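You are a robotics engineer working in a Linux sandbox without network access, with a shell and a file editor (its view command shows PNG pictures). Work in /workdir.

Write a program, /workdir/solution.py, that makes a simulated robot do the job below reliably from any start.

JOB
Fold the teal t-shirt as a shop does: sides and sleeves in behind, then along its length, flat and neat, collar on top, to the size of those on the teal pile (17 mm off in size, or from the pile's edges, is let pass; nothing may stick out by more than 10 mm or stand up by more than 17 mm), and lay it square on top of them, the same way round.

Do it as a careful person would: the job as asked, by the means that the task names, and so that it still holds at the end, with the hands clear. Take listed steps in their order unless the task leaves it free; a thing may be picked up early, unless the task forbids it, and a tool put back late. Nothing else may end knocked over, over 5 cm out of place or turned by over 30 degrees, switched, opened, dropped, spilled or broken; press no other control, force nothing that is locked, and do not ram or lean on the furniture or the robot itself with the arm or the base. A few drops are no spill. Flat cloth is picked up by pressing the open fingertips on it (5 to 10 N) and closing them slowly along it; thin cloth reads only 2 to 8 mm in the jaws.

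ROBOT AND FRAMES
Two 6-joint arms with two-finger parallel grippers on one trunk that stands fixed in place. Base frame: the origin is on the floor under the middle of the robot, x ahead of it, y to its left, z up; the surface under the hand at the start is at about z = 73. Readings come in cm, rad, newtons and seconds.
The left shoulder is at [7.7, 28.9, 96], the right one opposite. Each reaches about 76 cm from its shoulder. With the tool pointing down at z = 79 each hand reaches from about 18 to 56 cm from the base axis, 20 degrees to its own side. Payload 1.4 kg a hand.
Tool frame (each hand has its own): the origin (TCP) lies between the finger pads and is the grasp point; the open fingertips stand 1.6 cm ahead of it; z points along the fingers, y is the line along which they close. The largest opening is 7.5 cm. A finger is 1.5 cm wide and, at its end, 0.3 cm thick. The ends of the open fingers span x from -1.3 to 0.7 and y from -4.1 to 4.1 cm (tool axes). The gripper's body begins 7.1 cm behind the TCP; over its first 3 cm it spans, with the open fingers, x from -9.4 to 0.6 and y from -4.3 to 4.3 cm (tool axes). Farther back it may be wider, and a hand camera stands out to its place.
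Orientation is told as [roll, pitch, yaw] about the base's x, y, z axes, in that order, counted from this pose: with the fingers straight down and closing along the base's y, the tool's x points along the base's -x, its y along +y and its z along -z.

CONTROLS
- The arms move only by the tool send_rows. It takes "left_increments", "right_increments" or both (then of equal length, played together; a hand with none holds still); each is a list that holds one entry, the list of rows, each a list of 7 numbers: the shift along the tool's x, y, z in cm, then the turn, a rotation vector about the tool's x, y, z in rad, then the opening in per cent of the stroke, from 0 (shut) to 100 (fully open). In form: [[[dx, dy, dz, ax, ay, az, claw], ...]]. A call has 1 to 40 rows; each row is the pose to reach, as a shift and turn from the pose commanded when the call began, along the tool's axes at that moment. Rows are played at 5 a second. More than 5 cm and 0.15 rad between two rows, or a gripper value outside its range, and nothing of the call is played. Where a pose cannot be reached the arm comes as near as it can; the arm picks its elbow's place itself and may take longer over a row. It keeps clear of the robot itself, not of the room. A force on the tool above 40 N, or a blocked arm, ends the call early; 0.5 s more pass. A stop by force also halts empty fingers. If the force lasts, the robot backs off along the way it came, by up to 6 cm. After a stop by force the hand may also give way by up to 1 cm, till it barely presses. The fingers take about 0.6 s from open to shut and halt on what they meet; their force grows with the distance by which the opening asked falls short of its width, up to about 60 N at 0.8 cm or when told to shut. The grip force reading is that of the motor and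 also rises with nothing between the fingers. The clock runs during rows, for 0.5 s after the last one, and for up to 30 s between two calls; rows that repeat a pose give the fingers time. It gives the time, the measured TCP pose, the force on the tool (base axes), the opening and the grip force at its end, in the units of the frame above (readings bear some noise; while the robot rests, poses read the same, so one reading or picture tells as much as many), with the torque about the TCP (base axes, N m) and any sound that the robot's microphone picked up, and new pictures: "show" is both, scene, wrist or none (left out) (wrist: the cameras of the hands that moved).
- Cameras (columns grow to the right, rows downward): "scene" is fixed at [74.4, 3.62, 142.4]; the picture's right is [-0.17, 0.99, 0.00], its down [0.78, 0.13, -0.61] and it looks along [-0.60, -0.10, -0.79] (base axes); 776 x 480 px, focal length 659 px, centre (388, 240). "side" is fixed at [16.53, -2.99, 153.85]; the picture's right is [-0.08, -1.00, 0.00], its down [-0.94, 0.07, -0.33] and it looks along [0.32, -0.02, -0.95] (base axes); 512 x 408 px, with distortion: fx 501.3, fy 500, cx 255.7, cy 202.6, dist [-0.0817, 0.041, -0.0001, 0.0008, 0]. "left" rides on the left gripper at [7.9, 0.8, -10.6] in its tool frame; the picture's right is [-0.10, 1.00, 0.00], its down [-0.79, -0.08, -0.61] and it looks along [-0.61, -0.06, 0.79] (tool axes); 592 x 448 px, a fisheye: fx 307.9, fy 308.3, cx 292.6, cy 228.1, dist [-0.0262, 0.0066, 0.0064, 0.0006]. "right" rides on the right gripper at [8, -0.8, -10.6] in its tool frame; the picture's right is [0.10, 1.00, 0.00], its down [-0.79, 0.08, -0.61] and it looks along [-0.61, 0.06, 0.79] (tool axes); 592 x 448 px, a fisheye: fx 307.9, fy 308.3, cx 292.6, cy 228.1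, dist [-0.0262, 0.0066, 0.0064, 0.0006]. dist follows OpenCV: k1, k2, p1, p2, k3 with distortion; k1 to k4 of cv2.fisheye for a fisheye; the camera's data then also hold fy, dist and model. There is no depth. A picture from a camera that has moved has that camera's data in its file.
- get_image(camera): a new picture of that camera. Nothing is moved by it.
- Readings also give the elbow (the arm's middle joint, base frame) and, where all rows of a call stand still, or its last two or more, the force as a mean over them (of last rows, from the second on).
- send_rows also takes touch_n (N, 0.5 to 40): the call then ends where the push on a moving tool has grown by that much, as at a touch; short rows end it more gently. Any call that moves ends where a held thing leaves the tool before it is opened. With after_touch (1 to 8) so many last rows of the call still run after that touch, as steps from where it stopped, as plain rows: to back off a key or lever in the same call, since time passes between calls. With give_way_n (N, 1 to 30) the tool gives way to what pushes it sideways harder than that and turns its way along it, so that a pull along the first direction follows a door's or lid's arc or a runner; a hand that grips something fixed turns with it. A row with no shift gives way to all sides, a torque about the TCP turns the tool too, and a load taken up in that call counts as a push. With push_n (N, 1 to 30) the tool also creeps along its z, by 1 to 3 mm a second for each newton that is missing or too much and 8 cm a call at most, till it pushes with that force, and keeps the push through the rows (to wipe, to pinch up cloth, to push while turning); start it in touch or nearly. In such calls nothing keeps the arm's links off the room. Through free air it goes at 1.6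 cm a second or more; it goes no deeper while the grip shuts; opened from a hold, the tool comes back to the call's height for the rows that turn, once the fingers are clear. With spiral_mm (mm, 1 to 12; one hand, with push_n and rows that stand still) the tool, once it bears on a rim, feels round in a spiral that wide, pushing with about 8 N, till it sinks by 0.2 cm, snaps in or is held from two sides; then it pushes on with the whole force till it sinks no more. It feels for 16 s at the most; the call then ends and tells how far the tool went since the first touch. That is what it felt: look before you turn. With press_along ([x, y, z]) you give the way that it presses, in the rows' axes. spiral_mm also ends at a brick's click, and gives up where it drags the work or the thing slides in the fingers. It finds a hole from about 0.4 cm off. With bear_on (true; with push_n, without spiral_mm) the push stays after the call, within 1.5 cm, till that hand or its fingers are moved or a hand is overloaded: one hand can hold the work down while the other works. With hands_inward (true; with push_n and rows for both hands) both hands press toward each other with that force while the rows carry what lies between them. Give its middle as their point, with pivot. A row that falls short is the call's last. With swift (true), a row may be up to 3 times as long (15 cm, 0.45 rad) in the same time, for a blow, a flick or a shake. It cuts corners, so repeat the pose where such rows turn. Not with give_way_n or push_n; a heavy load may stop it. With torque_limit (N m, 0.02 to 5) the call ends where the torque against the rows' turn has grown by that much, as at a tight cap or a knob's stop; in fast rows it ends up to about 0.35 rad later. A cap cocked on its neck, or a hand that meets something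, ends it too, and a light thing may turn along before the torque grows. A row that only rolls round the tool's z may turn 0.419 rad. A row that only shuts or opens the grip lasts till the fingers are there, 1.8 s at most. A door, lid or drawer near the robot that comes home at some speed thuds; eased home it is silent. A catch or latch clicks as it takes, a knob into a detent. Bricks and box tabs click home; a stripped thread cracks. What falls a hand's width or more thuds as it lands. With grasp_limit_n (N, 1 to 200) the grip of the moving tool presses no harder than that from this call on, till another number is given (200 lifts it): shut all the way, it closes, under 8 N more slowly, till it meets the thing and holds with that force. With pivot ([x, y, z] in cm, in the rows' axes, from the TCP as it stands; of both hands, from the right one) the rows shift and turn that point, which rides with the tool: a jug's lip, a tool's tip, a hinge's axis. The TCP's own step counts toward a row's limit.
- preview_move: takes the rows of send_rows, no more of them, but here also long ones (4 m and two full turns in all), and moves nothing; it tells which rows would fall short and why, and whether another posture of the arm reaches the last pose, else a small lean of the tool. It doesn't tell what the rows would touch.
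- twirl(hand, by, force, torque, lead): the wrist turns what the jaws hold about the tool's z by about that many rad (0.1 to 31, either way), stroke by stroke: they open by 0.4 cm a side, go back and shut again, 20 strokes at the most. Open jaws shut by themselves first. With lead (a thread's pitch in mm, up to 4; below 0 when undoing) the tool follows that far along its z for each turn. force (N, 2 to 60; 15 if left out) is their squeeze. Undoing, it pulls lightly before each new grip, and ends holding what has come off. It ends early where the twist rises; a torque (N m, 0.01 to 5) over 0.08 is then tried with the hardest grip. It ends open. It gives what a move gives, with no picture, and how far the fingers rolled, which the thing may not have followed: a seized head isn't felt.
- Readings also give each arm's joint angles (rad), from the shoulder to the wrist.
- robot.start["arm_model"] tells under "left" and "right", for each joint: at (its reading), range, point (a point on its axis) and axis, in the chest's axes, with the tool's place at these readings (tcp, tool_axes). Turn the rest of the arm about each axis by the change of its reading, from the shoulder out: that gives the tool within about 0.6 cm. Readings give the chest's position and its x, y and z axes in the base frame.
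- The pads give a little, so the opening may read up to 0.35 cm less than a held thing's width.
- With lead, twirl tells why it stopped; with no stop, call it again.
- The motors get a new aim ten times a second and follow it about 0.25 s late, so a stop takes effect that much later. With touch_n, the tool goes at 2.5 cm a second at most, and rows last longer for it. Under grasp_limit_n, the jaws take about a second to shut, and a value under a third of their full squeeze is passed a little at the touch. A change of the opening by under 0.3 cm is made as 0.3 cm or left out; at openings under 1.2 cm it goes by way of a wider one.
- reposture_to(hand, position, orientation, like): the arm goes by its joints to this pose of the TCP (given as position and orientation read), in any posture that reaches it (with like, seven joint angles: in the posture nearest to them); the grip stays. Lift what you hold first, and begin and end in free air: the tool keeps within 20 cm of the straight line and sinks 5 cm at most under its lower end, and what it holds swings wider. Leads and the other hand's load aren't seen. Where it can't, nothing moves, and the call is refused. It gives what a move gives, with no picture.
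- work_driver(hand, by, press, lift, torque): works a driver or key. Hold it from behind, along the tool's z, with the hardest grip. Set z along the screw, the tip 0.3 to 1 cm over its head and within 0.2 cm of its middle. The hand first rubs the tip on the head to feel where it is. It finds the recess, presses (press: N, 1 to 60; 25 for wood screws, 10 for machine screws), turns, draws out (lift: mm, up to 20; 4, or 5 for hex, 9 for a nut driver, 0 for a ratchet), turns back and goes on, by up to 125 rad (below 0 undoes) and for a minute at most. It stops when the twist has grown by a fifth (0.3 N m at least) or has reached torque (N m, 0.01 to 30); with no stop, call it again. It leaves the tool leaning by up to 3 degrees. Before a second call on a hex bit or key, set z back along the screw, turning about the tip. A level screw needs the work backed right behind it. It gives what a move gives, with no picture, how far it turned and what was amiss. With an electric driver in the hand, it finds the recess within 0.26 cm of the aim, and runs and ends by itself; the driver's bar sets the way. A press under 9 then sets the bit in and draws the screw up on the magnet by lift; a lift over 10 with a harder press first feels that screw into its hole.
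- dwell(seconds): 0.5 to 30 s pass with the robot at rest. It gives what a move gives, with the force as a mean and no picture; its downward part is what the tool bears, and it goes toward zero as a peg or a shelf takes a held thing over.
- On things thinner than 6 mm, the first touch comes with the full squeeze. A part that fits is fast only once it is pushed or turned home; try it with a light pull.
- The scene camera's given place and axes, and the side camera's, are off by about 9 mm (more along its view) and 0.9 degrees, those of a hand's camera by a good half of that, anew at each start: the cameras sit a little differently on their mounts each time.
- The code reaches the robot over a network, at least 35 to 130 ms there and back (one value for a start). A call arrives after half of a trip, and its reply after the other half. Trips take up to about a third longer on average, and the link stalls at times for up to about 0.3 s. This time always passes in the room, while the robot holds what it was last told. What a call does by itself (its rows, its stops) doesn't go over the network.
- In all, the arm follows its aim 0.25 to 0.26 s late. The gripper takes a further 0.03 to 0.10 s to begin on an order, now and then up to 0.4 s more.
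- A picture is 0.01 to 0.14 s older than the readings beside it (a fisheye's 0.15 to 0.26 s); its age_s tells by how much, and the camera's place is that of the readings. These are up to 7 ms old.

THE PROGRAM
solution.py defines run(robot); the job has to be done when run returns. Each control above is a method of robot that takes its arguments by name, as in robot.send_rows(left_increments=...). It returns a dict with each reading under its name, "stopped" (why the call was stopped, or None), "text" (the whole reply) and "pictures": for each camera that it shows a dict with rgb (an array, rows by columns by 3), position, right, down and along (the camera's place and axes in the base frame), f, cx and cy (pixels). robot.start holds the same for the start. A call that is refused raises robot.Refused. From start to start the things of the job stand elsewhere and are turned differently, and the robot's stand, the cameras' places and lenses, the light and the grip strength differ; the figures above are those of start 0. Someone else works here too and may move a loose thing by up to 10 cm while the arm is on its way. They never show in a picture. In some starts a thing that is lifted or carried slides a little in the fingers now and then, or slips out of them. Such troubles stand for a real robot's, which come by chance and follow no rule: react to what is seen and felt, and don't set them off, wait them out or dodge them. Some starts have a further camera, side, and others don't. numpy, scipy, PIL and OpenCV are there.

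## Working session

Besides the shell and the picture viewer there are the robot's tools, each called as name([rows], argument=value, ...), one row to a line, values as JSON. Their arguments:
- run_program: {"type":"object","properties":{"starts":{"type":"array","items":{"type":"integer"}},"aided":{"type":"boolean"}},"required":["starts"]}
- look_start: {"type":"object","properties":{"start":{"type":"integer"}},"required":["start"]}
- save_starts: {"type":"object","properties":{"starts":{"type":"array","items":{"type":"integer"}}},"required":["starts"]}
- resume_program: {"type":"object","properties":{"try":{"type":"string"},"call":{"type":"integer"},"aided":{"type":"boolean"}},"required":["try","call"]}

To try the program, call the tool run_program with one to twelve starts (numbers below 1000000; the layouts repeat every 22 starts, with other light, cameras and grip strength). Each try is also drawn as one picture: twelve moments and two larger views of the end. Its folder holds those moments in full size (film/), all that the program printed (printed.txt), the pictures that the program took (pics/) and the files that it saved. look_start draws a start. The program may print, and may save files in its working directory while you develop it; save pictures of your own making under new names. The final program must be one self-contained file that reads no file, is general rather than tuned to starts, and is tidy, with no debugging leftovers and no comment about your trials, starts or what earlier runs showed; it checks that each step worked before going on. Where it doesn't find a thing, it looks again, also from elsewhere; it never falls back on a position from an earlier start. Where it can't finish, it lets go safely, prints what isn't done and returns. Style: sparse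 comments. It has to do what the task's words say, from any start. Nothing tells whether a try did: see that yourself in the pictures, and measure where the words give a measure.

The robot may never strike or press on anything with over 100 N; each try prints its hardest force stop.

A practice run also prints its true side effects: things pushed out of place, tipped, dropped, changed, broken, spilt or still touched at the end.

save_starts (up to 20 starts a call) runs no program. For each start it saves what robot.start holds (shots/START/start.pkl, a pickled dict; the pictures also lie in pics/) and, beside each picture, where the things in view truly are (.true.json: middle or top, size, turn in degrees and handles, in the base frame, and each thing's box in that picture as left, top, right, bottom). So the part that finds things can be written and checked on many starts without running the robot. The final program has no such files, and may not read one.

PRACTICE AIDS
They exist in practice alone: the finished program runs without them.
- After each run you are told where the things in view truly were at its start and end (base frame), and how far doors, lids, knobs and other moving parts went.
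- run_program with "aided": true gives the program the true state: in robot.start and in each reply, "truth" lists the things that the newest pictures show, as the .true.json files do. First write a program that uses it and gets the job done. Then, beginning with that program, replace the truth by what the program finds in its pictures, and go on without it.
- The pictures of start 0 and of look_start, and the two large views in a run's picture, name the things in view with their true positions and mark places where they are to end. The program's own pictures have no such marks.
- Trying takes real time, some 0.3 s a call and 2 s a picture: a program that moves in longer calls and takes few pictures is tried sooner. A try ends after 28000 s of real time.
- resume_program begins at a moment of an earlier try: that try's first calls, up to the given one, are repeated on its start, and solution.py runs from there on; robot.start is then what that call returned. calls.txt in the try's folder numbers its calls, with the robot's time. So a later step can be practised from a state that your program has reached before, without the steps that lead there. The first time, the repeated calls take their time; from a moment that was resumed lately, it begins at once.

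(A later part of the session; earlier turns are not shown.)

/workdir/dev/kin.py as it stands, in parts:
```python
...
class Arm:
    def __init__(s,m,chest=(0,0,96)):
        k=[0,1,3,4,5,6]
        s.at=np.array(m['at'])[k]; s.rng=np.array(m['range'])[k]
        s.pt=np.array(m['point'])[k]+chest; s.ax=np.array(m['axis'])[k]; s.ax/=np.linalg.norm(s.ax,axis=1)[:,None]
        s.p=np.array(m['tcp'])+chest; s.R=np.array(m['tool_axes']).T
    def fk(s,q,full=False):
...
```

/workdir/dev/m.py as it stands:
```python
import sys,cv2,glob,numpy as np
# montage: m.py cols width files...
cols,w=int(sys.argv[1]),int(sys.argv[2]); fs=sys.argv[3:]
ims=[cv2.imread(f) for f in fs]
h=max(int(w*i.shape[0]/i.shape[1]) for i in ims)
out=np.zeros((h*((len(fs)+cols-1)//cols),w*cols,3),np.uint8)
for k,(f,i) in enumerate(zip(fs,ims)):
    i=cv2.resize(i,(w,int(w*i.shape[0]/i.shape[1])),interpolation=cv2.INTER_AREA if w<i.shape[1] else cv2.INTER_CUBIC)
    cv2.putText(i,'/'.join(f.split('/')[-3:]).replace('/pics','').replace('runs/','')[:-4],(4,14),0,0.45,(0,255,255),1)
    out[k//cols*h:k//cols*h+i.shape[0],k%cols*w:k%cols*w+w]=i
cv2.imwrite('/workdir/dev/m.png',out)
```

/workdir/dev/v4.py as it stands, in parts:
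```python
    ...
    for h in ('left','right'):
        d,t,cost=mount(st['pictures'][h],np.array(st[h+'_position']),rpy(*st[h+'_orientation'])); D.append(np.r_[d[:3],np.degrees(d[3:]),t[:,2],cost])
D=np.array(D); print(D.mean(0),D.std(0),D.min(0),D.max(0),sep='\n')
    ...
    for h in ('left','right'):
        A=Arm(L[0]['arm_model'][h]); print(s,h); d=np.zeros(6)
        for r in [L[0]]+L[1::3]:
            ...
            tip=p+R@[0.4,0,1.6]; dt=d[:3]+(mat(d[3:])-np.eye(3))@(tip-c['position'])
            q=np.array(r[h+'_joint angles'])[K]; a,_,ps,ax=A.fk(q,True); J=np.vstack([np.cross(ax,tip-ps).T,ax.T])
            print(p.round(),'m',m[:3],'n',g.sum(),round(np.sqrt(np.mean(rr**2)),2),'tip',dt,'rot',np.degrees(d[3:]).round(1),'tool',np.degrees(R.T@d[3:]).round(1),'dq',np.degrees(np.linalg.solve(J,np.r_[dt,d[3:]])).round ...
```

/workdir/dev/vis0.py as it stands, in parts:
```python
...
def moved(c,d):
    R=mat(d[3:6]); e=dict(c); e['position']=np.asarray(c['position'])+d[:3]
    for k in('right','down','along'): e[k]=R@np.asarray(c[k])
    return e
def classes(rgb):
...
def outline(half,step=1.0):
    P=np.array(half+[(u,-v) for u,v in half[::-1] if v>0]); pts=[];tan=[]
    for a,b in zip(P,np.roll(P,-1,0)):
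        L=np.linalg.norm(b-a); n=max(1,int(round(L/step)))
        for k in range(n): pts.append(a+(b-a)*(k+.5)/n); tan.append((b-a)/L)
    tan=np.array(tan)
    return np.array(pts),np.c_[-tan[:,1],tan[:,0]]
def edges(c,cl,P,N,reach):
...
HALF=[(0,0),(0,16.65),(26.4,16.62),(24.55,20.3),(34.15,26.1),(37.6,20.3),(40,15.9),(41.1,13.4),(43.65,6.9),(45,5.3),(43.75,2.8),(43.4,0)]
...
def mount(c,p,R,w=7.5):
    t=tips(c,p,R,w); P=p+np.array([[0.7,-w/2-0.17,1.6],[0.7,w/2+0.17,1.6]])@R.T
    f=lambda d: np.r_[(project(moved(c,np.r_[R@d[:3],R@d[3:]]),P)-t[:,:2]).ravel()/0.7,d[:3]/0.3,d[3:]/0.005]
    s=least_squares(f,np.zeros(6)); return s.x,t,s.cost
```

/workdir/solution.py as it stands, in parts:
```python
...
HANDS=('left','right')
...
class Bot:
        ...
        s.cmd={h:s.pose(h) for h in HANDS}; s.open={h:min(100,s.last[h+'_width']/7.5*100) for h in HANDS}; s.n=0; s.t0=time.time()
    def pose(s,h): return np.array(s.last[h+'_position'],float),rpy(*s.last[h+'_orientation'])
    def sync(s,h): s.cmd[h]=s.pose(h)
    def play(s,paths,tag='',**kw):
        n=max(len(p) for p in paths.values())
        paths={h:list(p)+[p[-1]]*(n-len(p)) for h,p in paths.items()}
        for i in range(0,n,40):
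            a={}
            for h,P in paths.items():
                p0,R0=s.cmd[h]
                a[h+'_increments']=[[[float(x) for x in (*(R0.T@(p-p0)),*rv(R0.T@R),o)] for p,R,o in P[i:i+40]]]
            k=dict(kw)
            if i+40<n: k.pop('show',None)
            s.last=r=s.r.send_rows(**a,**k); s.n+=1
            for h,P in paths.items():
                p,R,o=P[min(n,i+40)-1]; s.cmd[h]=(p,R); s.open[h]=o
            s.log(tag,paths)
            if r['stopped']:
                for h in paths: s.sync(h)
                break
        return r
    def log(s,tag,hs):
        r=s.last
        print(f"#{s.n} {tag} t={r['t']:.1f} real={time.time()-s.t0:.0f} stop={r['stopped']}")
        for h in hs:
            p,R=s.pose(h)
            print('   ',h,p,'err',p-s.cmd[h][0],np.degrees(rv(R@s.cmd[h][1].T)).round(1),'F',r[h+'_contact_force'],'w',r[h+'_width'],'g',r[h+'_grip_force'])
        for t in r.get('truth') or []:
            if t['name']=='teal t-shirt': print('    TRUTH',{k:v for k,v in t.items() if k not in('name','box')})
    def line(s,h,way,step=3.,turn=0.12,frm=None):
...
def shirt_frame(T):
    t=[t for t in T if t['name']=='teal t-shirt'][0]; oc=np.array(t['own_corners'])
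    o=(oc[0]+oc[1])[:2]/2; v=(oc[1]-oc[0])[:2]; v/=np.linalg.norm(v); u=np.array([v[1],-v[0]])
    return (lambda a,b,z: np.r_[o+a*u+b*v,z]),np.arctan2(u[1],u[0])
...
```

```bash
cd /workdir; cat > dev/lib1.py <<'E'
import numpy as np, cv2, time, pickle, os
from scipy.spatial.transform import Rotation as Rot
from scipy.ndimage import map_coordinates
from scipy.optimize import least_squares
np.set_printoptions(precision=2,suppress=True,linewidth=200)
DOWN=np.diag([-1.,1,-1]); HANDS=('left','right'); UP=np.array([0,0,1.]); TIP=np.array([0.35,0,1.6]); TABLE=73.0
JOINTS=[0,1,3,4,5,6]
FRICTION=np.radians([0.4,1.5,1.0,1.15,0.6,0.9]); SAG=np.radians([0,-0.25,0,0,0,0])
rad=np.radians
def rv(R): return cv2.Rodrigues(np.ascontiguousarray(R))[0].ravel()
def mat(v): return cv2.Rodrigues(np.asarray(v,float))[0]
def rpy(r,p,y): return Rot.from_euler('xyz',[r,p,y]).as_matrix()@DOWN
def rz(a): return mat([0,0,a])
def unit(v): return np.asarray(v,float)/np.linalg.norm(v)
def tool(yaw,lean=(0,0)):
    "lean: horizontal vector toward which the body tips, length in rad"
    return mat([-lean[1],lean[0],0])@rz(yaw)@DOWN
def log(*a):
    with open('log.txt','a') as f: print(*a,file=f)
def project(c,P):
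    P=np.asarray(P,float)-np.asarray(c['position'])
    x,y,z=P@np.asarray(c['right']),P@np.asarray(c['down']),P@np.asarray(c['along'])
    fy=c.get('fy',c['f'])
    if c.get('model')=='fisheye':
        r=np.hypot(x,y)+1e-9; t=np.minimum(np.arctan2(r,z),1.5); k=c['dist']; t2=t*t
        d=t*(1+t2*(k[0]+t2*(k[1]+t2*(k[2]+t2*k[3]))))/r
        a,b=x*d,y*d
    else:
        a,b=x/z,y/z
        if 'dist' in c:
            k1,k2,p1,p2,k3=c['dist']; r2=a*a+b*b; d=1+r2*(k1+r2*(k2+r2*k3))
            a,b=a*d+2*p1*a*b+p2*(r2+2*a*a),b*d+p1*(r2+2*b*b)+2*p2*a*b
    return np.stack([c['cx']+c['f']*a,c['cy']+fy*b],-1)
E
sed -n '/^def moved/,$p' dev/vis0.py >> dev/lib1.py
cat >> dev/lib1.py <<'E'
class Arm:
    def __init__(s,name,start):
        m=start['arm_model'][name]; chest=np.array([0,0,96.])
        s.name=name; s.at=np.array(m['at'])[JOINTS]; s.rng=np.array(m['range'])[JOINTS]
        s.pt=np.array(m['point'])[JOINTS]+chest; s.ax=np.array([unit(a) for a in np.array(m['axis'])[JOINTS]])
        s.R=mat(rv(np.array(m['tool_axes']).T@DOWN))@DOWN; s.p=np.array(m['tcp'])+chest+s.R@TIP
        s.q=s.at.copy(); s.cmd=s.at.copy(); s.open=100.; s.twist=np.zeros(6); s.shift=np.zeros(3); s.mount=np.zeros(6)
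        s.base=s.pt[0].copy()
    def fk(s,q,full=False):
        R=np.eye(3); t=np.zeros(3); pts=[]; axs=[]
        for i in range(6):
            pts.append(R@s.pt[i]+t); axs.append(R@s.ax[i])
            Q=mat(s.ax[i]*(q[i]-s.at[i])); t=t+R@(s.pt[i]-Q@s.pt[i]); R=R@Q
        if full: return R@s.p+t,R@s.R,np.array(pts),np.array(axs)
        return R@s.p+t,R@s.R
    def true(s,q=None):
        q=s.q if q is None else q
        return s.fk(q)[0]+s.shift,s.fk(q+s.twist)[1]
    def ik(s,p,R,q=None,true=True):
        q=(s.q if q is None else q).copy()
        for it in range(60):
            a,A,pts,axs=s.fk(q,True); J=np.vstack([np.cross(axs,a-pts).T,8*axs.T])
            if true: a,A=a+s.shift,s.fk(q+s.twist)[1]
            e=np.r_[p-a,8*rv(R@A.T)]
            if np.linalg.norm(e)<0.005: break
            d=J.T@np.linalg.solve(J@J.T+0.3*np.eye(6),e); d*=min(1,0.3/np.abs(d).max())
            q=np.clip(q+d,s.rng[:,0]+0.03,np.minimum(s.rng[:,1]-0.03,9)); q[2]=max(q[2],0.4)
        return q,np.linalg.norm(e)
    def fix(s,q,p,R):
        a,A,pts,axs=s.fk(q,True); s.shift=p-a; tw=np.zeros(6)
        for _ in range(4):
            _,A,_,axs=s.fk(q+tw,True); tw[3:]+=np.linalg.solve(axs[3:].T,rv(R@A.T))
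        s.twist=tw
class Bot:
    def __init__(s,robot):
        s.r=robot; s.arm={h:Arm(h,robot.start) for h in HANDS}; s.n=0; s.t0=time.time(); s.take(robot.start)
        for h,A in s.arm.items():
            c=robot.start['pictures'][h]; p,R=A.fk(A.q); A.mount=mount(c,p-R@TIP,R)[0]; A.goal=(*A.true(),100.)
    def take(s,r):
        s.last=r
        for h,A in s.arm.items():
            p,R=np.array(r[h+'_position']),rpy(*r[h+'_orientation'])
            A.q=np.array(r[h+'_joint angles'])[JOINTS]; A.width=r[h+'_width']
    def cam(s,h,r=None):
        A=s.arm[h]; c=(r or s.last)['pictures'][h]; p0,R0=A.fk(A.q); p,R=A.true()
        c=moved(c,np.r_[R0@A.mount[:3],R0@A.mount[3:]]); D=R@R0.T
        return moved(c,np.r_[p+D@(c['position']-p0)-c['position'],rv(D)])
    def play(s,paths,tag='',ff=1.0,**kw):
        n=max(len(p) for p in paths.values()); Q={}
        for h,P in paths.items():
            A=s.arm[h]; P=list(P)+[P[-1]]*(n-len(P)); q=A.q.copy(); f=np.clip(A.cmd-A.q-SAG,-1.3*FRICTION,1.3*FRICTION); Q[h]=[]; worst=0
            for p,R,o in P:
                q1,e=A.ik(p,R,q); d=q1-q; worst=max(worst,e)
                aim=np.sign(d)*np.maximum(FRICTION,f*np.sign(d)); f=f+(aim-f)*(1-np.exp(-abs(d)/rad(0.25))); q=q1
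                Q[h].append((np.clip(q+SAG+ff*f,A.rng[:,0],A.rng[:,1]),o))
            A.goal=P[-1]
            if worst>0.1: log('   !! reach',h,round(worst,2))
            full=[]; q0,o0=A.cmd,A.open
            Q[h]=[(q,o,*A.fk(q)) for q,o in Q[h]]
        for i in range(0,n,40):
            a={}
            for h in paths:
                A=s.arm[h]; p0,R0=A.fk(A.cmd); p0=p0-R0@TIP
                a[h+'_increments']=[[[float(x) for x in (*(R0.T@(p-R@TIP-p0)),*rv(R0.T@R),o)] for q,o,p,R in Q[h][i:i+40]]]
            k=dict(kw)
            if i+40<n: k.pop('show',None)
            r=s.r.send_rows(swift=True,**a,**k) if s.swift(a) else s.r.send_rows(**a,**k)
            s.n+=1; s.take(r)
            for h in paths:
                A=s.arm[h]; A.cmd,A.open=Q[h][min(n,i+40)-1][:2]
                if r['stopped']: A.cmd=A.q.copy()
            s.note(tag,paths)
            if r['stopped']: break
        return r
    def swift(s,a):
        for rows in a.values():
            rows=np.vstack([np.zeros(7),rows[0]])
            if np.linalg.norm(np.diff(rows[:,:3],axis=0),axis=1).max()>4.95: return True
            if max(np.linalg.norm(rv(mat(x[3:6]).T@mat(y[3:6]))) for x,y in zip(rows,rows[1:]))>0.148: return True
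        return False
    def note(s,tag,hs):
        r=s.last
        log(f"#{s.n} {tag} t={r['t']:.1f} real={time.time()-s.t0:.0f} {r['stopped'] or ''}")
        for h in hs:
            A=s.arm[h]; p,R=A.true()
            log('   ',h[0],p,'err',p-A.goal[0],np.degrees(rv(R@A.goal[1].T)).round(1),'F',r[h+'_contact_force'],'w',r[h+'_width'],'g',r[h+'_grip_force'])
        if r.get('pictures'):
            for t in r.get('truth') or []:
                if t['name']=='teal t-shirt': log('    T',t.get('own_corners'),t.get('neck'),'top',t.get('top_z'))
            pickle.dump(dict(r=dict(r),arms={h:dict(A.__dict__) for h,A in s.arm.items()},tag=tag),open(f'c{s.n:03d}.pkl','wb'))
    def line(s,h,way,step=3.,turn=0.11):
        A=s.arm[h]; p0,R0,o0=A.goal; out=[]
        for p,R,o in way:
            p=p0 if p is None else np.array(p,float); R=R0 if R is None else R; o=o0 if o is None else o
            d=rv(R0.T@R); n=int(max(1,np.ceil(max(np.linalg.norm(p-p0)/step,np.linalg.norm(d)/turn,abs(o-o0)/25))))
            out+=[(p0+(p-p0)*k/n,R0@mat(d*k/n),o0+(o-o0)*k/n) for k in range(1,n+1)]
            p0,R0,o0=p,R,o
        return out
    def go(s,ways,step=3.,tag='',hold=0,**kw):
        P={h:s.line(h,w,step) for h,w in ways.items()}
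        return s.play({h:p+[p[-1]]*hold for h,p in P.items()},tag,**kw)
    def locate(s,h,P,N,reaches=(30,15,8,4,3)):
        c=s.cam(h); cl=classes(c['rgb']); d=np.zeros(6); A=s.arm[h]; tip,R=A.true(); lever=c['position']-tip
        cam=lambda d: moved(c,np.r_[d[:3]+mat(d[3:])@lever-lever,d[3:]])
        sig=np.r_[[0.8]*3,[0.05]*3]
        for reach in reaches:
            g,e,n=edges(cam(d),cl,P,N,reach)
            f=lambda d: np.r_[((project(cam(d),P[g])-e[g])*n[g]).sum(1)/(reach/6+0.3),d/sig]
            d=least_squares(f,d,loss='cauchy').x
        rr=((e-project(cam(d),P))*n).sum(1)[g]
        log('    fix',h,d[:3],np.degrees(d[3:]).round(1),g.sum(),np.sqrt(np.mean(rr**2)).round(2))
        A.fix(A.q,tip+d[:3],mat(d[3:])@R)
def shirt_frame(T):
    t=[t for t in T if t['name']=='teal t-shirt'][0]; oc=np.array(t['own_corners'])
    o=(oc[0]+oc[1])/2; o[2]=TABLE; v=oc[1]-oc[0]; v[2]=0; v=unit(v); u=np.array([v[1],-v[0],0])
    return o,u,v
def pct(w): return w/7.5*100
def variant(n): return int(os.getcwd().split('start')[-1].split('_')[0])//22%n
E
cat > dev/e3.py <<'E'
def run(robot):
    b=Bot(robot); o,u,v=shirt_frame(robot.start['truth']); yaw=np.arctan2(u[1],u[0])
    S=lambda a,c,z: o+a*u+c*v+z*UP
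    pts,nrm=outline(HALF); P=o+pts[:,:1]*u+pts[:,1:]*v+0.4*UP; N=nrm[:,:1]*u+nrm[:,1:]*v
    for h in HANDS: b.locate(h,P,N,(40,30,15,8,4,3))
    k=variant(8)
    # turn, opening, middle inside of the edge, lean outward, slide, u
    turn,w,inside,lean,slide,u0=[(0,3,0.9,5,0,2.5),(0,2,0.5,7,0,2.5),(1,3,0.8,0,0,3),(1,2,0.8,0,0,2.5),(0,2.5,-0.2,40,2.5,2.5),(0,4,-0.3,5,0,2.5),(0,2.2,1.6,0,0,2.5),(0,2.5,-0.2,25,2.2,2.5)][k]
    log('variant',k,turn,w,inside,lean,slide)
    SG={'left':1,'right':-1}; R={h:tool(yaw-SG[h]*turn*np.pi/2,SG[h]*v*rad(lean)) for h in HANDS}
    z0=0.3 if lean<10 else (w/2+0.2)*np.sin(rad(lean)); v0=16.65-inside
    at=lambda h,c,z: S(u0,SG[h]*c,z)
    b.go({h:[(at(h,v0,9),R[h],pct(w)),(at(h,v0,z0+3),None,None)] for h in HANDS},step=4,tag='above',hold=1,show='wrist')
    for h in HANDS: b.locate(h,P,N)
    b.go({h:[(at(h,v0,z0+1),None,None)] for h in HANDS},step=1,tag='near',show='wrist')
    for h in HANDS: b.locate(h,P,N)
    press=1.5 if not slide else 0.4
    b.go({h:[(at(h,v0,z0),None,None),(at(h,v0,z0-press),None,None)] for h in HANDS},step=0.8,tag='press',show='wrist')
    if slide:
        v0-=slide
        b.go({h:[(at(h,v0,z0-press),None,None)] for h in HANDS},step=0.5,tag='slide',show='wrist')
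    n=int(w/0.45)
    P2={}
    for h in HANDS:
        p,Rr,op=b.arm[h].goal
        P2[h]=[(p+(R[h][:,1]*np.sign(-R[h][2,1])*w/2*i/n if slide else 0)-UP*0.03*i,Rr,op*(1-i/n)) for i in range(1,n+1)]; P2[h]+=[P2[h][-1]]
    b.play(P2,'close',show='wrist')
    b.go({h:[(at(h,v0,1),None,None),(at(h,14.5,4),None,None),(at(h,9.45,6.5),tool(yaw-SG[h]*turn*np.pi/2),None)] for h in HANDS},step=1.5,tag='lift',show='both')
    b.go({h:[(at(h,6,5),None,None),(at(h,4.6,2.2),None,None)] for h in HANDS},step=1.5,tag='over',show='wrist')
    b.go({h:[(None,None,pct(2.5))] for h in HANDS},tag='open',show='wrist')
    b.go({h:[(at(h,4.6,12),None,None)] for h in HANDS},step=4,tag='up',show='both')
E
cat dev/lib1.py dev/e3.py > solution.py; python3 -c "import solution"
```

```text
(no output)
```

run_program(starts=[13,35,57,79,101,123,145,167], aided=true)

```text
start 13: the program crashed; ended at 11 s after 4 calls; force stops 0; side effects: child tee is still touched; picture: runs/005_start13/film.png
truly, at the start (base frame, cm): teal t-shirt middle [46.5, 0.6, 73.2], its own corners (two of the hem, then the upper outer ends) [[25.5, -18.7, 73.2], [21.5, 14.4, 73.2], [54.9, 27.0, 73.3], [60.9, -23.1, 73.3]], the middle of its top edge [66.6, 3.0, 73.2], 100% lying open; folded teal t-shirt middle [44.0, 42.0, 76.1], turned -63.0 degrees; folded teal t-shirt middle [45.2, 41.4, 74.0], turned -65.0 degrees
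truly, at the end (base frame, cm): teal t-shirt middle [46.5, 0.6, 73.2], its own corners (two of the hem, then the upper outer ends) [[25.5, -18.7, 73.2], [21.5, 14.4, 73.2], [54.9, 27.0, 73.2], [60.9, -23.1, 73.2]], the middle of its top edge [66.6, 3.0, 73.2], 100% lying open; folded teal t-shirt middle [44.0, 42.0, 76.1], turned -63.0 degrees; folded teal t-shirt middle [45.2, 41.4, 74.0], turned -65.0 degrees
Traceback (most recent call last):
  File "solution.py", line 231, in run
    b.play(P2,'close',show='wrist')
    ~~~~~~^^^^^^^^^^^^^^^^^^^^^^^^^
  File "solution.py", line 153, in play
    r=s.r.send_rows(swift=True,**a,**k) if s.swift(a) else s.r.send_rows(**a,**k)
                                                           ~~~~~~~~~~~~~^^^^^^^^^
Refused: the controller broke the call off; the robot may have moved

start 35: the program ran to its end; ended at 12 s after 8 calls; force stops 0; side effects: none; picture: runs/005_start35/film.png
truly, at the start (base frame, cm): teal t-shirt middle [46.5, 0.6, 73.2], its own corners (two of the hem, then the upper outer ends) [[25.5, -18.7, 73.2], [21.5, 14.4, 73.2], [54.9, 27.0, 73.3], [60.9, -23.1, 73.3]], the middle of its top edge [66.6, 3.0, 73.2], 100% lying open; folded teal t-shirt middle [44.0, 42.0, 76.1], turned -63.0 degrees; folded teal t-shirt middle [45.2, 41.4, 74.0], turned -65.0 degrees
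truly, at the end (base frame, cm): teal t-shirt middle [46.2, 1.1, 73.4], its own corners (two of the hem, then the upper outer ends) [[25.1, -10.3, 75.6], [21.5, 14.1, 73.2], [54.9, 26.9, 73.2], [57.8, -22.2, 73.2]], the middle of its top edge [66.5, 2.8, 73.2], 97% lying open; folded teal t-shirt middle [44.0, 42.0, 76.1], turned -63.0 degrees; folded teal t-shirt middle [45.2, 41.4, 74.0], turned -65.0 degrees

start 57: the program ran to its end; ended at 13 s after 8 calls; force stops 2, the hardest at 43 N; side effects: none; picture: runs/005_start57/film.png
truly, at the start (base frame, cm): teal t-shirt middle [46.5, 0.6, 73.2], its own corners (two of the hem, then the upper outer ends) [[25.5, -18.7, 73.2], [21.5, 14.4, 73.2], [54.9, 27.0, 73.3], [60.9, -23.1, 73.3]], the middle of its top edge [66.6, 3.0, 73.2], 100% lying open; folded teal t-shirt middle [44.0, 42.0, 76.1], turned -63.0 degrees; folded teal t-shirt middle [45.2, 41.4, 74.0], turned -65.0 degrees
truly, at the end (base frame, cm): teal t-shirt middle [45.4, 0.4, 73.2], its own corners (two of the hem, then the upper outer ends) [[25.1, -17.3, 73.2], [21.3, 13.1, 73.3], [53.6, 26.8, 73.2], [59.6, -23.3, 73.2]], the middle of its top edge [65.4, 2.8, 73.2], 100% lying open; folded teal t-shirt middle [44.0, 42.0, 76.1], turned -63.0 degrees; folded teal t-shirt middle [45.2, 41.4, 74.0], turned -65.0 degrees

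start 79: the program ran to its end; ended at 14 s after 8 calls; force stops 2, the hardest at 44 N; side effects: none; picture: runs/005_start79/film.png
truly, at the start (base frame, cm): teal t-shirt middle [46.5, 0.6, 73.2], its own corners (two of the hem, then the upper outer ends) [[25.5, -18.7, 73.2], [21.5, 14.4, 73.2], [54.9, 27.0, 73.3], [60.9, -23.1, 73.3]], the middle of its top edge [66.6, 3.0, 73.2], 100% lying open; folded teal t-shirt middle [44.0, 42.0, 76.1], turned -63.0 degrees; folded teal t-shirt middle [45.2, 41.4, 74.0], turned -65.0 degrees
truly, at the end (base frame, cm): teal t-shirt middle [45.9, 0.5, 73.2], its own corners (two of the hem, then the upper outer ends) [[25.0, -18.2, 73.2], [21.7, 13.0, 74.0], [54.4, 26.8, 73.2], [60.1, -23.3, 73.2]], the middle of its top edge [65.9, 2.8, 73.2], 100% lying open; folded teal t-shirt middle [44.0, 42.0, 76.1], turned -63.0 degrees; folded teal t-shirt middle [45.2, 41.4, 74.0], turned -65.0 degrees

start 101: the program ran to its end; ended at 13 s after 9 calls; force stops 0; side effects: none; picture: runs/005_start101/film.png
truly, at the start (base frame, cm): teal t-shirt middle [46.5, 0.6, 73.2], its own corners (two of the hem, then the upper outer ends) [[25.5, -18.7, 73.2], [21.5, 14.4, 73.2], [54.9, 27.0, 73.3], [60.9, -23.1, 73.3]], the middle of its top edge [66.6, 3.0, 73.2], 100% lying open; folded teal t-shirt middle [44.0, 42.0, 76.1], turned -63.0 degrees; folded teal t-shirt middle [45.2, 41.4, 74.0], turned -65.0 degrees
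truly, at the end (base frame, cm): teal t-shirt middle [46.5, 0.6, 73.2], its own corners (two of the hem, then the upper outer ends) [[25.5, -18.7, 73.2], [21.5, 14.4, 73.2], [54.9, 27.0, 73.3], [60.9, -23.1, 73.3]], the middle of its top edge [66.6, 3.0, 73.2], 100% lying open; folded teal t-shirt middle [44.0, 42.0, 76.1], turned -63.0 degrees; folded teal t-shirt middle [45.2, 41.4, 74.0], turned -65.0 degrees

start 123: the program ran to its end; ended at 12 s after 8 calls; force stops 0; side effects: none; picture: runs/005_start123/film.png
truly, at the start (base frame, cm): teal t-shirt middle [46.5, 0.6, 73.2], its own corners (two of the hem, then the upper outer ends) [[25.5, -18.7, 73.2], [21.5, 14.4, 73.2], [54.9, 27.0, 73.3], [60.9, -23.1, 73.3]], the middle of its top edge [66.6, 3.0, 73.2], 100% lying open; folded teal t-shirt middle [44.0, 42.0, 76.1], turned -63.0 degrees; folded teal t-shirt middle [45.2, 41.4, 74.0], turned -65.0 degrees
truly, at the end (base frame, cm): teal t-shirt middle [46.4, 0.2, 73.2], its own corners (two of the hem, then the upper outer ends) [[25.7, -19.4, 73.2], [21.2, 13.5, 73.2], [54.4, 26.7, 73.2], [61.0, -23.2, 73.1]], the middle of its top edge [66.4, 2.9, 73.2], 100% lying open; folded teal t-shirt middle [44.0, 42.0, 76.1], turned -63.0 degrees

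start 145: the program ran to its end; ended at 12 s after 8 calls; force stops 0; side effects: none; picture: runs/005_start145/film.png
truly, at the start (base frame, cm): teal t-shirt middle [46.5, 0.6, 73.2], its own corners (two of the hem, then the upper outer ends) [[25.5, -18.7, 73.2], [21.5, 14.4, 73.2], [54.9, 27.0, 73.3], [60.9, -23.1, 73.3]], the middle of its top edge [66.6, 3.0, 73.2], 100% lying open; folded teal t-shirt middle [44.0, 42.0, 76.1], turned -63.0 degrees; folded teal t-shirt middle [45.2, 41.4, 74.0], turned -65.0 degrees
truly, at the end (base frame, cm): teal t-shirt middle [46.4, 0.3, 73.2], its own corners (two of the hem, then the upper outer ends) [[25.9, -19.2, 73.2], [21.3, 13.8, 73.2], [54.5, 26.8, 73.2], [60.9, -23.1, 73.2]], the middle of its top edge [66.5, 3.0, 73.2], 100% lying open; folded teal t-shirt middle [44.0, 42.0, 76.1], turned -63.0 degrees

start 167: the program ran to its end; ended at 12 s after 9 calls; force stops 0; side effects: none; picture: runs/005_start167/film.png
truly, at the start (base frame, cm): teal t-shirt middle [46.5, 0.6, 73.2], its own corners (two of the hem, then the upper outer ends) [[25.5, -18.7, 73.2], [21.5, 14.4, 73.2], [54.9, 27.0, 73.3], [60.9, -23.1, 73.3]], the middle of its top edge [66.6, 3.0, 73.2], 100% lying open; folded teal t-shirt middle [44.0, 42.0, 76.1], turned -63.0 degrees; folded teal t-shirt middle [45.2, 41.4, 74.0], turned -65.0 degrees
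truly, at the end (base frame, cm): teal t-shirt middle [46.5, 0.6, 73.2], its own corners (two of the hem, then the upper outer ends) [[25.5, -18.7, 73.2], [21.5, 14.4, 73.2], [54.9, 27.0, 73.3], [60.9, -23.1, 73.3]], the middle of its top edge [66.6, 3.0, 73.2], 100% lying open; folded teal t-shirt middle [44.0, 42.0, 76.1], turned -63.0 degrees; folded teal t-shirt middle [45.2, 41.4, 74.0], turned -65.0 degrees
```

```bash
cd /workdir; for s in 13 35 57; do cut -c1-190 runs/005_start$s/log.txt | grep -v '  T '; done; for s in 79 101 123 145 167; do echo $s; grep -A2 -E 'press|close' runs/005_start$s/log.txt | cut -c1-150; done; python3 dev/m.py 4 400 $(for s in 35 79 123 145; do ls runs/005_start$s/pics/00[34]_left.png runs/005_start$s/pics/00[34]_right.png; done)
```

```text
    fix left [-0.13  0.7   0.52] [ 1.7  2.  -2. ] 147 0.43
    fix right [ 0.03 -0.61  0.45] [-1.5  1.5  2.8] 155 0.44
variant 0 0 3 0.9 5 0
#1 above t=2.3 real=9 
    l [23.44 14.12 75.96] err [-0.66  0.33 -0.34] [0.9 0.9 0.3] F [1.2, 1.5, 4.0] w 3.0 g 0.0
    r [ 27.05 -17.89  75.97] err [-0.82 -0.4  -0.33] [-0.7  0.6 -0.1] F [-0.8, 1.2, 3.5] w 3.0 g 0.2
    fix left [-0.73  0.89  0.65] [2.  2.  0.3] 86 0.42
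    fix right [-0.53 -0.12  0.56] [-1.   1.  -0.2] 96 0.45
#2 near t=3.2 real=16 
    l [23.19 14.43 76.03] err [-0.9   0.65  1.73] [1.9 1.5 0.1] F [1.4, 1.4, 4.7] w 3.0 g 0.1
    r [ 27.28 -17.99  75.2 ] err [-0.59 -0.51  0.9 ] [-0.8  0.8  0.1] F [-5.7, -0.5, 2.2] w 3.0 g 0.1
    fix left [ 0.47 -0.17  0.06] [-0.5 -1.   0.2] 87 0.44
    fix right [-0.05  0.06  0.36] [-0.2 -0.3 -0.1] 91 0.47
#3 press t=4.0 real=28 
    l [23.75 14.17 76.06] err [-0.34  0.39  4.26] [1.3 0.2 0.2] F [1.3, 0.5, 4.6] w 3.0 g 0.1
    r [ 28.43 -17.3   74.86] err [0.55 0.18 3.06] [ 0.3 -0.9  0.3] F [-6.4, -0.5, 3.6] w 3.0 g 0.0
    fix left [-0.17  0.73  0.57] [ 0.7  2.5 -1.7] 128 0.58
    fix right [ 0.05 -0.76  0.63] [-1.7  1.   3. ] 140 0.41
variant 1 0 2 0.5 7 0
#1 above t=2.3 real=8 
    l [23.41 14.58 76.12] err [-0.64  0.4  -0.18] [ 0.9  1.  -0. ] F [1.3, 0.8, 4.0] w 1.99 g 0.2
    r [ 27.34 -18.31  76.02] err [-0.58 -0.43 -0.28] [-0.7  0.4  0.1] F [-1.7, 1.2, 3.5] w 1.99 g 0.0
    fix left [-0.76  0.81  0.62] [1.8 1.6 0.4] 91 0.41
    fix right [-0.39  0.08  0.54] [-0.8  0.2 -0.2] 97 0.41
#2 near t=3.3 real=17 
    l [23.23 14.92 76.11] err [-0.81  0.74  1.81] [1.7 1.5 0.3] F [0.6, 0.9, 3.6] w 1.99 g 0.1
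    r [ 27.34 -18.22  75.13] err [-0.58 -0.34  0.83] [-0.9  0.8 -0.3] F [-5.9, -0.1, 3.0] w 1.99 g 0.0
    fix left [ 0.35 -0.16 -0.01] [-0.1 -0.9  0.1] 89 0.42
    fix right [-0.24 -0.02  0.59] [0.  0.2 0.2] 94 0.42
#3 press t=4.2 real=36 
    l [23.69 14.66 76.07] err [-0.36  0.47  4.27] [1.3 0.3 0.4] F [1.0, -1.1, 4.4] w 1.99 g 0.0
    r [ 28.49 -17.69  74.85] err [0.57 0.19 3.05] [ 0.1 -0.5  0.1] F [-6.8, -0.9, 5.3] w 1.99 g 0.3
#4 close t=5.9 real=190 
    l [23.63 14.69 76.04] err [-0.41  0.51  4.36] [1.3 0.4 0.4] F [0.0, 1.2, 4.1] w 0.0 g 46.3
    r [ 28.62 -17.49  74.87] err [0.7  0.4  3.19] [ 1.  -0.5 -0.1] F [-1.0, 1.2, 7.0] w 0.17 g 59.7
#5 lift t=8.4 real=478 
    l [25.03  7.09 83.93] err [ 0.18 -0.45  4.43] [-0.2 -0.1  1.1] F [-4.5, 5.6, 0.1] w 0.0 g 45.7
    r [ 28.39 -10.51  82.92] err [1.28 0.72 3.42] [ 1.3 -2.   0.4] F [-6.4, -5.5, -0.1] w 0.17 g 60.2
#6 over t=9.7 real=678 stopped in row 3 (left hand): the arm was blocked (arm near the other arm); the commanded pose is now the measured one
    l [24.44  6.92 82.6 ] err [-0.99  4.2   7.4 ] [1.8 1.4 0.7] F [4.2, -7.7, -2.1] w 0.0 g 45.6
    r [ 27.77 -10.02  81.74] err [ 1.24 -3.61  6.54] [ 0.1 -0.2 -0.2] F [3.4, 5.3, -2.8] w 0.17 g 60.2
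#7 open t=10.6 real=723 
    l [24.76  6.09 81.17] err [-0.67  3.37  5.97] [1.1 0.9 0.3] F [-1.3, 3.6, 2.8] w 1.3 g 0.2
    r [27.82 -8.58 80.21] err [ 1.29 -2.16  5.01] [ 0.9 -1.2  0.4] F [-0.1, -0.6, 2.4] w 1.26 g 0.1
#8 up t=11.5 real=750 
    l [25.02  5.83 81.15] err [-0.41  3.11 -3.85] [0.6 0.4 0.4] F [0.3, 1.1, 2.5] w 2.5 g 0.1
    r [27.54 -8.57 81.19] err [ 1.01 -2.15 -3.81] [ 0.3 -0.5  0.3] F [1.1, -0.6, -4.9] w 2.46 g 0.0
    fix left [-0.18  0.79  0.42] [ 1.4  2.3 -1.5] 143 0.43
    fix right [ 0.12 -0.57  0.36] [-1.4  2.   2.8] 153 0.52
variant 2 1 3 0.8 0 0
#1 above t=4.5 real=16 
    l [24.31 14.21 76.14] err [-0.26  0.27 -0.16] [ 0.7  0.3 -0.5] F [0.9, 0.7, 4.9] w 3.0 g 0.0
    r [ 27.74 -17.87  75.97] err [-0.64 -0.34 -0.33] [-0.5  0.8 -0.1] F [0.5, -1.4, 3.3] w 3.0 g 0.1
    fix left [1.15 1.06 0.93] [ 1.4  0.6 -0.3] 68 0.41
    fix right [ 0.55 -0.71  0.97] [-1.9  0.5  0.1] 68 0.46
#2 near t=5.7 real=50 
    l [23.89 14.82 74.55] err [-0.69  0.87  0.25] [ 1.9  1.3 -0.3] F [0.4, 1.6, 11.2] w 3.0 g 0.0
    r [ 27.73 -18.22  74.41] err [-0.65 -0.69  0.11] [-1.6  1.3 -0. ] F [0.5, -1.7, 9.5] w 3.0 g 0.0
    fix left [0.01 0.28 0.17] [ 0.1  0.2 -0.4] 58 0.42
    fix right [ 0.32  0.11 -0.06] [ 0.5 -0.8  0.3] 41 0.55
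#3 press t=7.7 real=357 stopped in row 4 (left hand): the force on the tool passed its limit at 40 N (the readings are from after the stop); the commanded pose is now the measured one
    l [23.96 15.17 74.76] err [-0.61  1.22  2.96] [3.3 1.3 0.1] F [-0.2, -0.1, 8.0] w 3.0 g 0.1
    r [ 28.09 -18.28  74.34] err [-0.29 -0.75  2.54] [-2.2  0.3  0.2] F [-1.3, 0.7, 7.2] w 3.0 g 0.1
#4 close t=8.9 real=678 stopped in row 2 (left hand): the force on the tool passed its limit at 43 N (the readings are from after the stop); the commanded pose is now the measured one
    l [23.95 15.27 74.75] err [-0.63  1.33  3.13] [3.7 1.6 0.1] F [-1.6, 0.6, 7.9] w 1.94 g 1.6
    r [ 28.21 -18.34  74.35] err [-0.17 -0.81  2.73] [-2.7  0.3  0.2] F [-2.2, -0.8, 6.3] w 1.92 g 0.5
#5 lift t=11.0 real=891 
    l [25.06 11.12 77.39] err [-0.29  3.53 -2.11] [-0.3 -0.5  0.2] F [-2.8, 5.9, 1.1] w 0.22 g 22.4
    r [ 28.32 -14.87  77.28] err [ 0.71 -3.7  -2.22] [ 0.2 -0.6  0.1] F [0.6, -2.6, -3.1] w 0.26 g 59.7
#6 over t=11.8 real=917 stopped in row 1 (left hand): the arm was blocked (arm near the other arm); the commanded pose is now the measured one
    l [25.03 11.21 77.42] err [-0.89  8.44  2.22] [-0.1 -0.5  0.4] F [0.1, 0.8, 0.7] w 0.22 g 23.1
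    r [ 28.26 -15.03  77.22] err [ 1.23 -8.68  2.02] [-0.1 -0.4 -0.2] F [-0.2, -0.3, 0.0] w 0.26 g 59.8
#7 open t=12.5 real=934 stopped in row 1 (left hand): the arm was blocked (arm near the other arm); the commanded pose is now the measured one
    l [25.06 11.24 77.43] err [-0.86  8.46  2.23] [-0.1 -0.6  0.4] F [-0.2, 0.3, 0.2] w 1.22 g 0.0
    r [ 28.26 -15.03  77.22] err [ 1.23 -8.68  2.02] [-0.1 -0.4 -0.2] F [0.0, 0.6, 0.2] w 1.25 g 0.1
#8 up t=13.2 real=946 stopped in row 1 (left hand): the arm was blocked (arm near the other arm); the commanded pose is now the measured one
    l [25.06 11.24 77.43] err [-0.86  8.46 -7.57] [-0.1 -0.6  0.4] F [-0.1, 0.8, -0.2] w 2.52 g 0.1
    r [ 28.26 -15.03  77.22] err [ 1.23 -8.68 -7.78] [-0.1 -0.4 -0.2] F [-0.5, 0.3, -0.7] w 2.47 g 0.1
79
#3 press t=7.5 real=261 stopped in row 4 (left hand): the force on the tool passed its limit at 41 N (the readings are from after the stop); the comma
    l [23.3  14.87 74.77] err [-0.78  0.98  2.97] [2.6 1.8 0.5] F [-0.7, 0.4, 8.6] w 1.99 g 0.5
    r [ 27.57 -18.89  74.54] err [-0.31 -1.31  2.74] [-3.9  0.3 -0.2] F [-1.6, -0.4, 8.3] w 1.99 g 0.1
--
#4 close t=8.7 real=478 stopped in row 3 (left hand): the force on the tool passed its limit at 44 N (the readings are from after the stop); the comma
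    l [23.52 14.85 74.73] err [-0.56  0.96  3.05] [3.1 1.2 0.2] F [-0.3, 1.6, 6.8] w 0.32 g 5.8
    r [ 27.46 -19.1   74.2 ] err [-0.42 -1.52  2.52] [-4.4  0.7 -0.2] F [-4.2, 0.3, 20.0] w 0.42 g 4.8
101
#3 press t=4.5 real=33 
    l [23.42 14.64 79.26] err [-0.54 -0.24  5.73] [1.7 1.4 0.5] F [0.4, -0.9, 4.5] w 2.5 g 0.1
    r [ 27.95 -18.55  75.12] err [-0.05  0.03  1.59] [0.  0.1 0.1] F [-5.0, 1.0, 3.9] w 2.5 g 0.1
--
#5 close t=6.4 real=65 
    l [23.53 14.64 79.24] err [-0.62  1.29  6.66] [1.6 0.9 0.2] F [0.8, -2.1, 4.6] w 1.5 g 0.1
    r [ 27.88 -18.37  74.69] err [ 0.06 -1.32  2.11] [ 1.2  2.1 -1.2] F [-3.4, -0.5, 11.3] w 1.48 g 0.0
123
#3 press t=4.0 real=37 
    l [23.55 15.55 75.96] err [-0.4   0.57  4.16] [1.3 0.7 0.4] F [0.5, 0.6, 3.3] w 4.0 g 0.1
    r [ 27.98 -18.71  74.79] err [-0.04 -0.03  2.99] [-0.   0.1  0.1] F [-0.8, -0.9, 10.6] w 3.98 g 0.1
--
#4 close t=6.7 real=275 
    l [23.33 15.53 75.76] err [-0.61  0.55  4.2 ] [1.2 1.2 0.2] F [0.0, 0.6, 3.9] w 0.0 g 46.1
    r [ 27.85 -18.65  74.7 ] err [-0.16  0.03  3.14] [0.3 0.3 0. ] F [1.8, 0.2, 12.6] w 0.0 g 46.0
145
#3 press t=4.4 real=79 
    l [23.73 13.4  75.65] err [-0.45  0.31  3.85] [1.1 0.4 0.6] F [-2.6, 1.9, 3.3] w 2.21 g 0.0
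    r [ 27.49 -16.86  74.82] err [-0.3  -0.07  3.02] [-0.2  0.5  0.3] F [-5.8, -1.2, 6.8] w 2.21 g 0.0
--
#4 close t=6.1 real=196 
    l [23.82 13.29 75.55] err [-0.35  0.2   3.87] [0.9 0.3 0.5] F [-0.3, 0.5, 3.1] w 0.0 g 46.1
    r [ 27.47 -16.73  74.82] err [-0.31  0.06  3.14] [0.3 0.8 0.2] F [-5.3, -0.9, 7.8] w 0.0 g 45.9
167
#3 press t=4.1 real=22 
    l [22.65 15.22 77.53] err [-1.31  0.34  4.32] [ 2.5  0.8 -0.2] F [0.1, -1.4, 3.9] w 2.5 g 0.0
    r [ 28.76 -18.54  75.02] err [0.75 0.04 1.81] [-0.3 -0.9  0.1] F [-4.4, 1.8, 2.4] w 2.5 g 0.1
--
#5 close t=6.0 real=47 
    l [22.18 15.38 77.51] err [-1.9   1.56  4.98] [ 1.4  1.5 -0.3] F [-0.7, -1.5, 4.9] w 1.51 g 0.2
    r [ 28.42 -18.42  74.74] err [ 0.54 -0.9   2.2 ] [ 0.3 -0.4 -0.1] F [-0.6, 1.2, 5.8] w 1.5 g 0.0
```

View /workdir/dev/m.png

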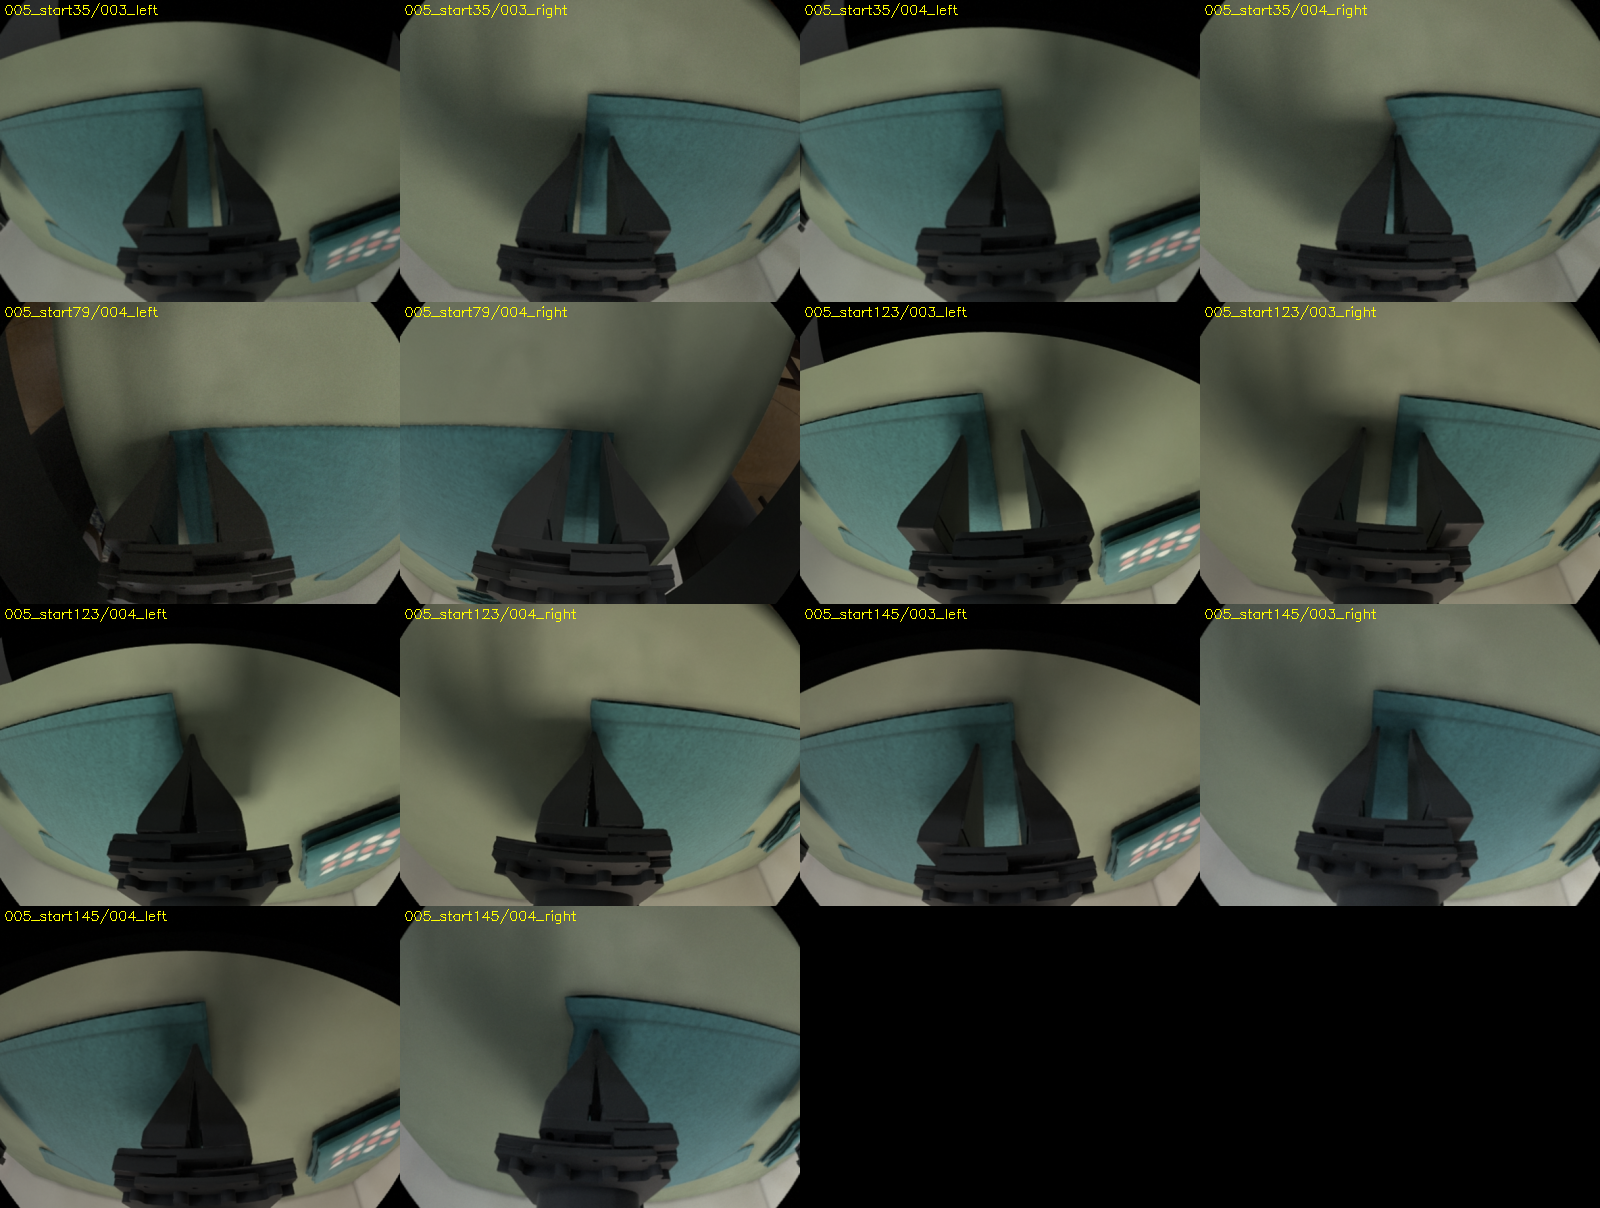

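```bash
cd /workdir; python3 dev/m.py 2 776 runs/005_start35/film/04*.png runs/005_start35/film/07*.png runs/005_start57/film/05*.png runs/005_start101/film/05*.png; ls runs/005_start35/pics | tr '\n' ' '
```

```text
000_left.json 000_left.png 000_right.json 000_right.png 000_scene.json 000_scene.png 000_side.json 000_side.png 001_left.json 001_left.png 001_right.json 001_right.png 002_left.json 002_left.png 002_right.json 002_right.png 003_left.json 003_left.png 003_right.json 003_right.png 004_left.json 004_left.png 004_right.json 004_right.png 006_left.json 006_left.png 006_right.json 006_right.png 006_scene.json 006_scene.png 007_left.json 007_left.png 007_right.json 007_right.png 008_left.json 008_left.png 008_right.json 008_right.png 009_left.json 009_left.png 009_right.json 009_right.png 009_scene.json 009_scene.png 
```

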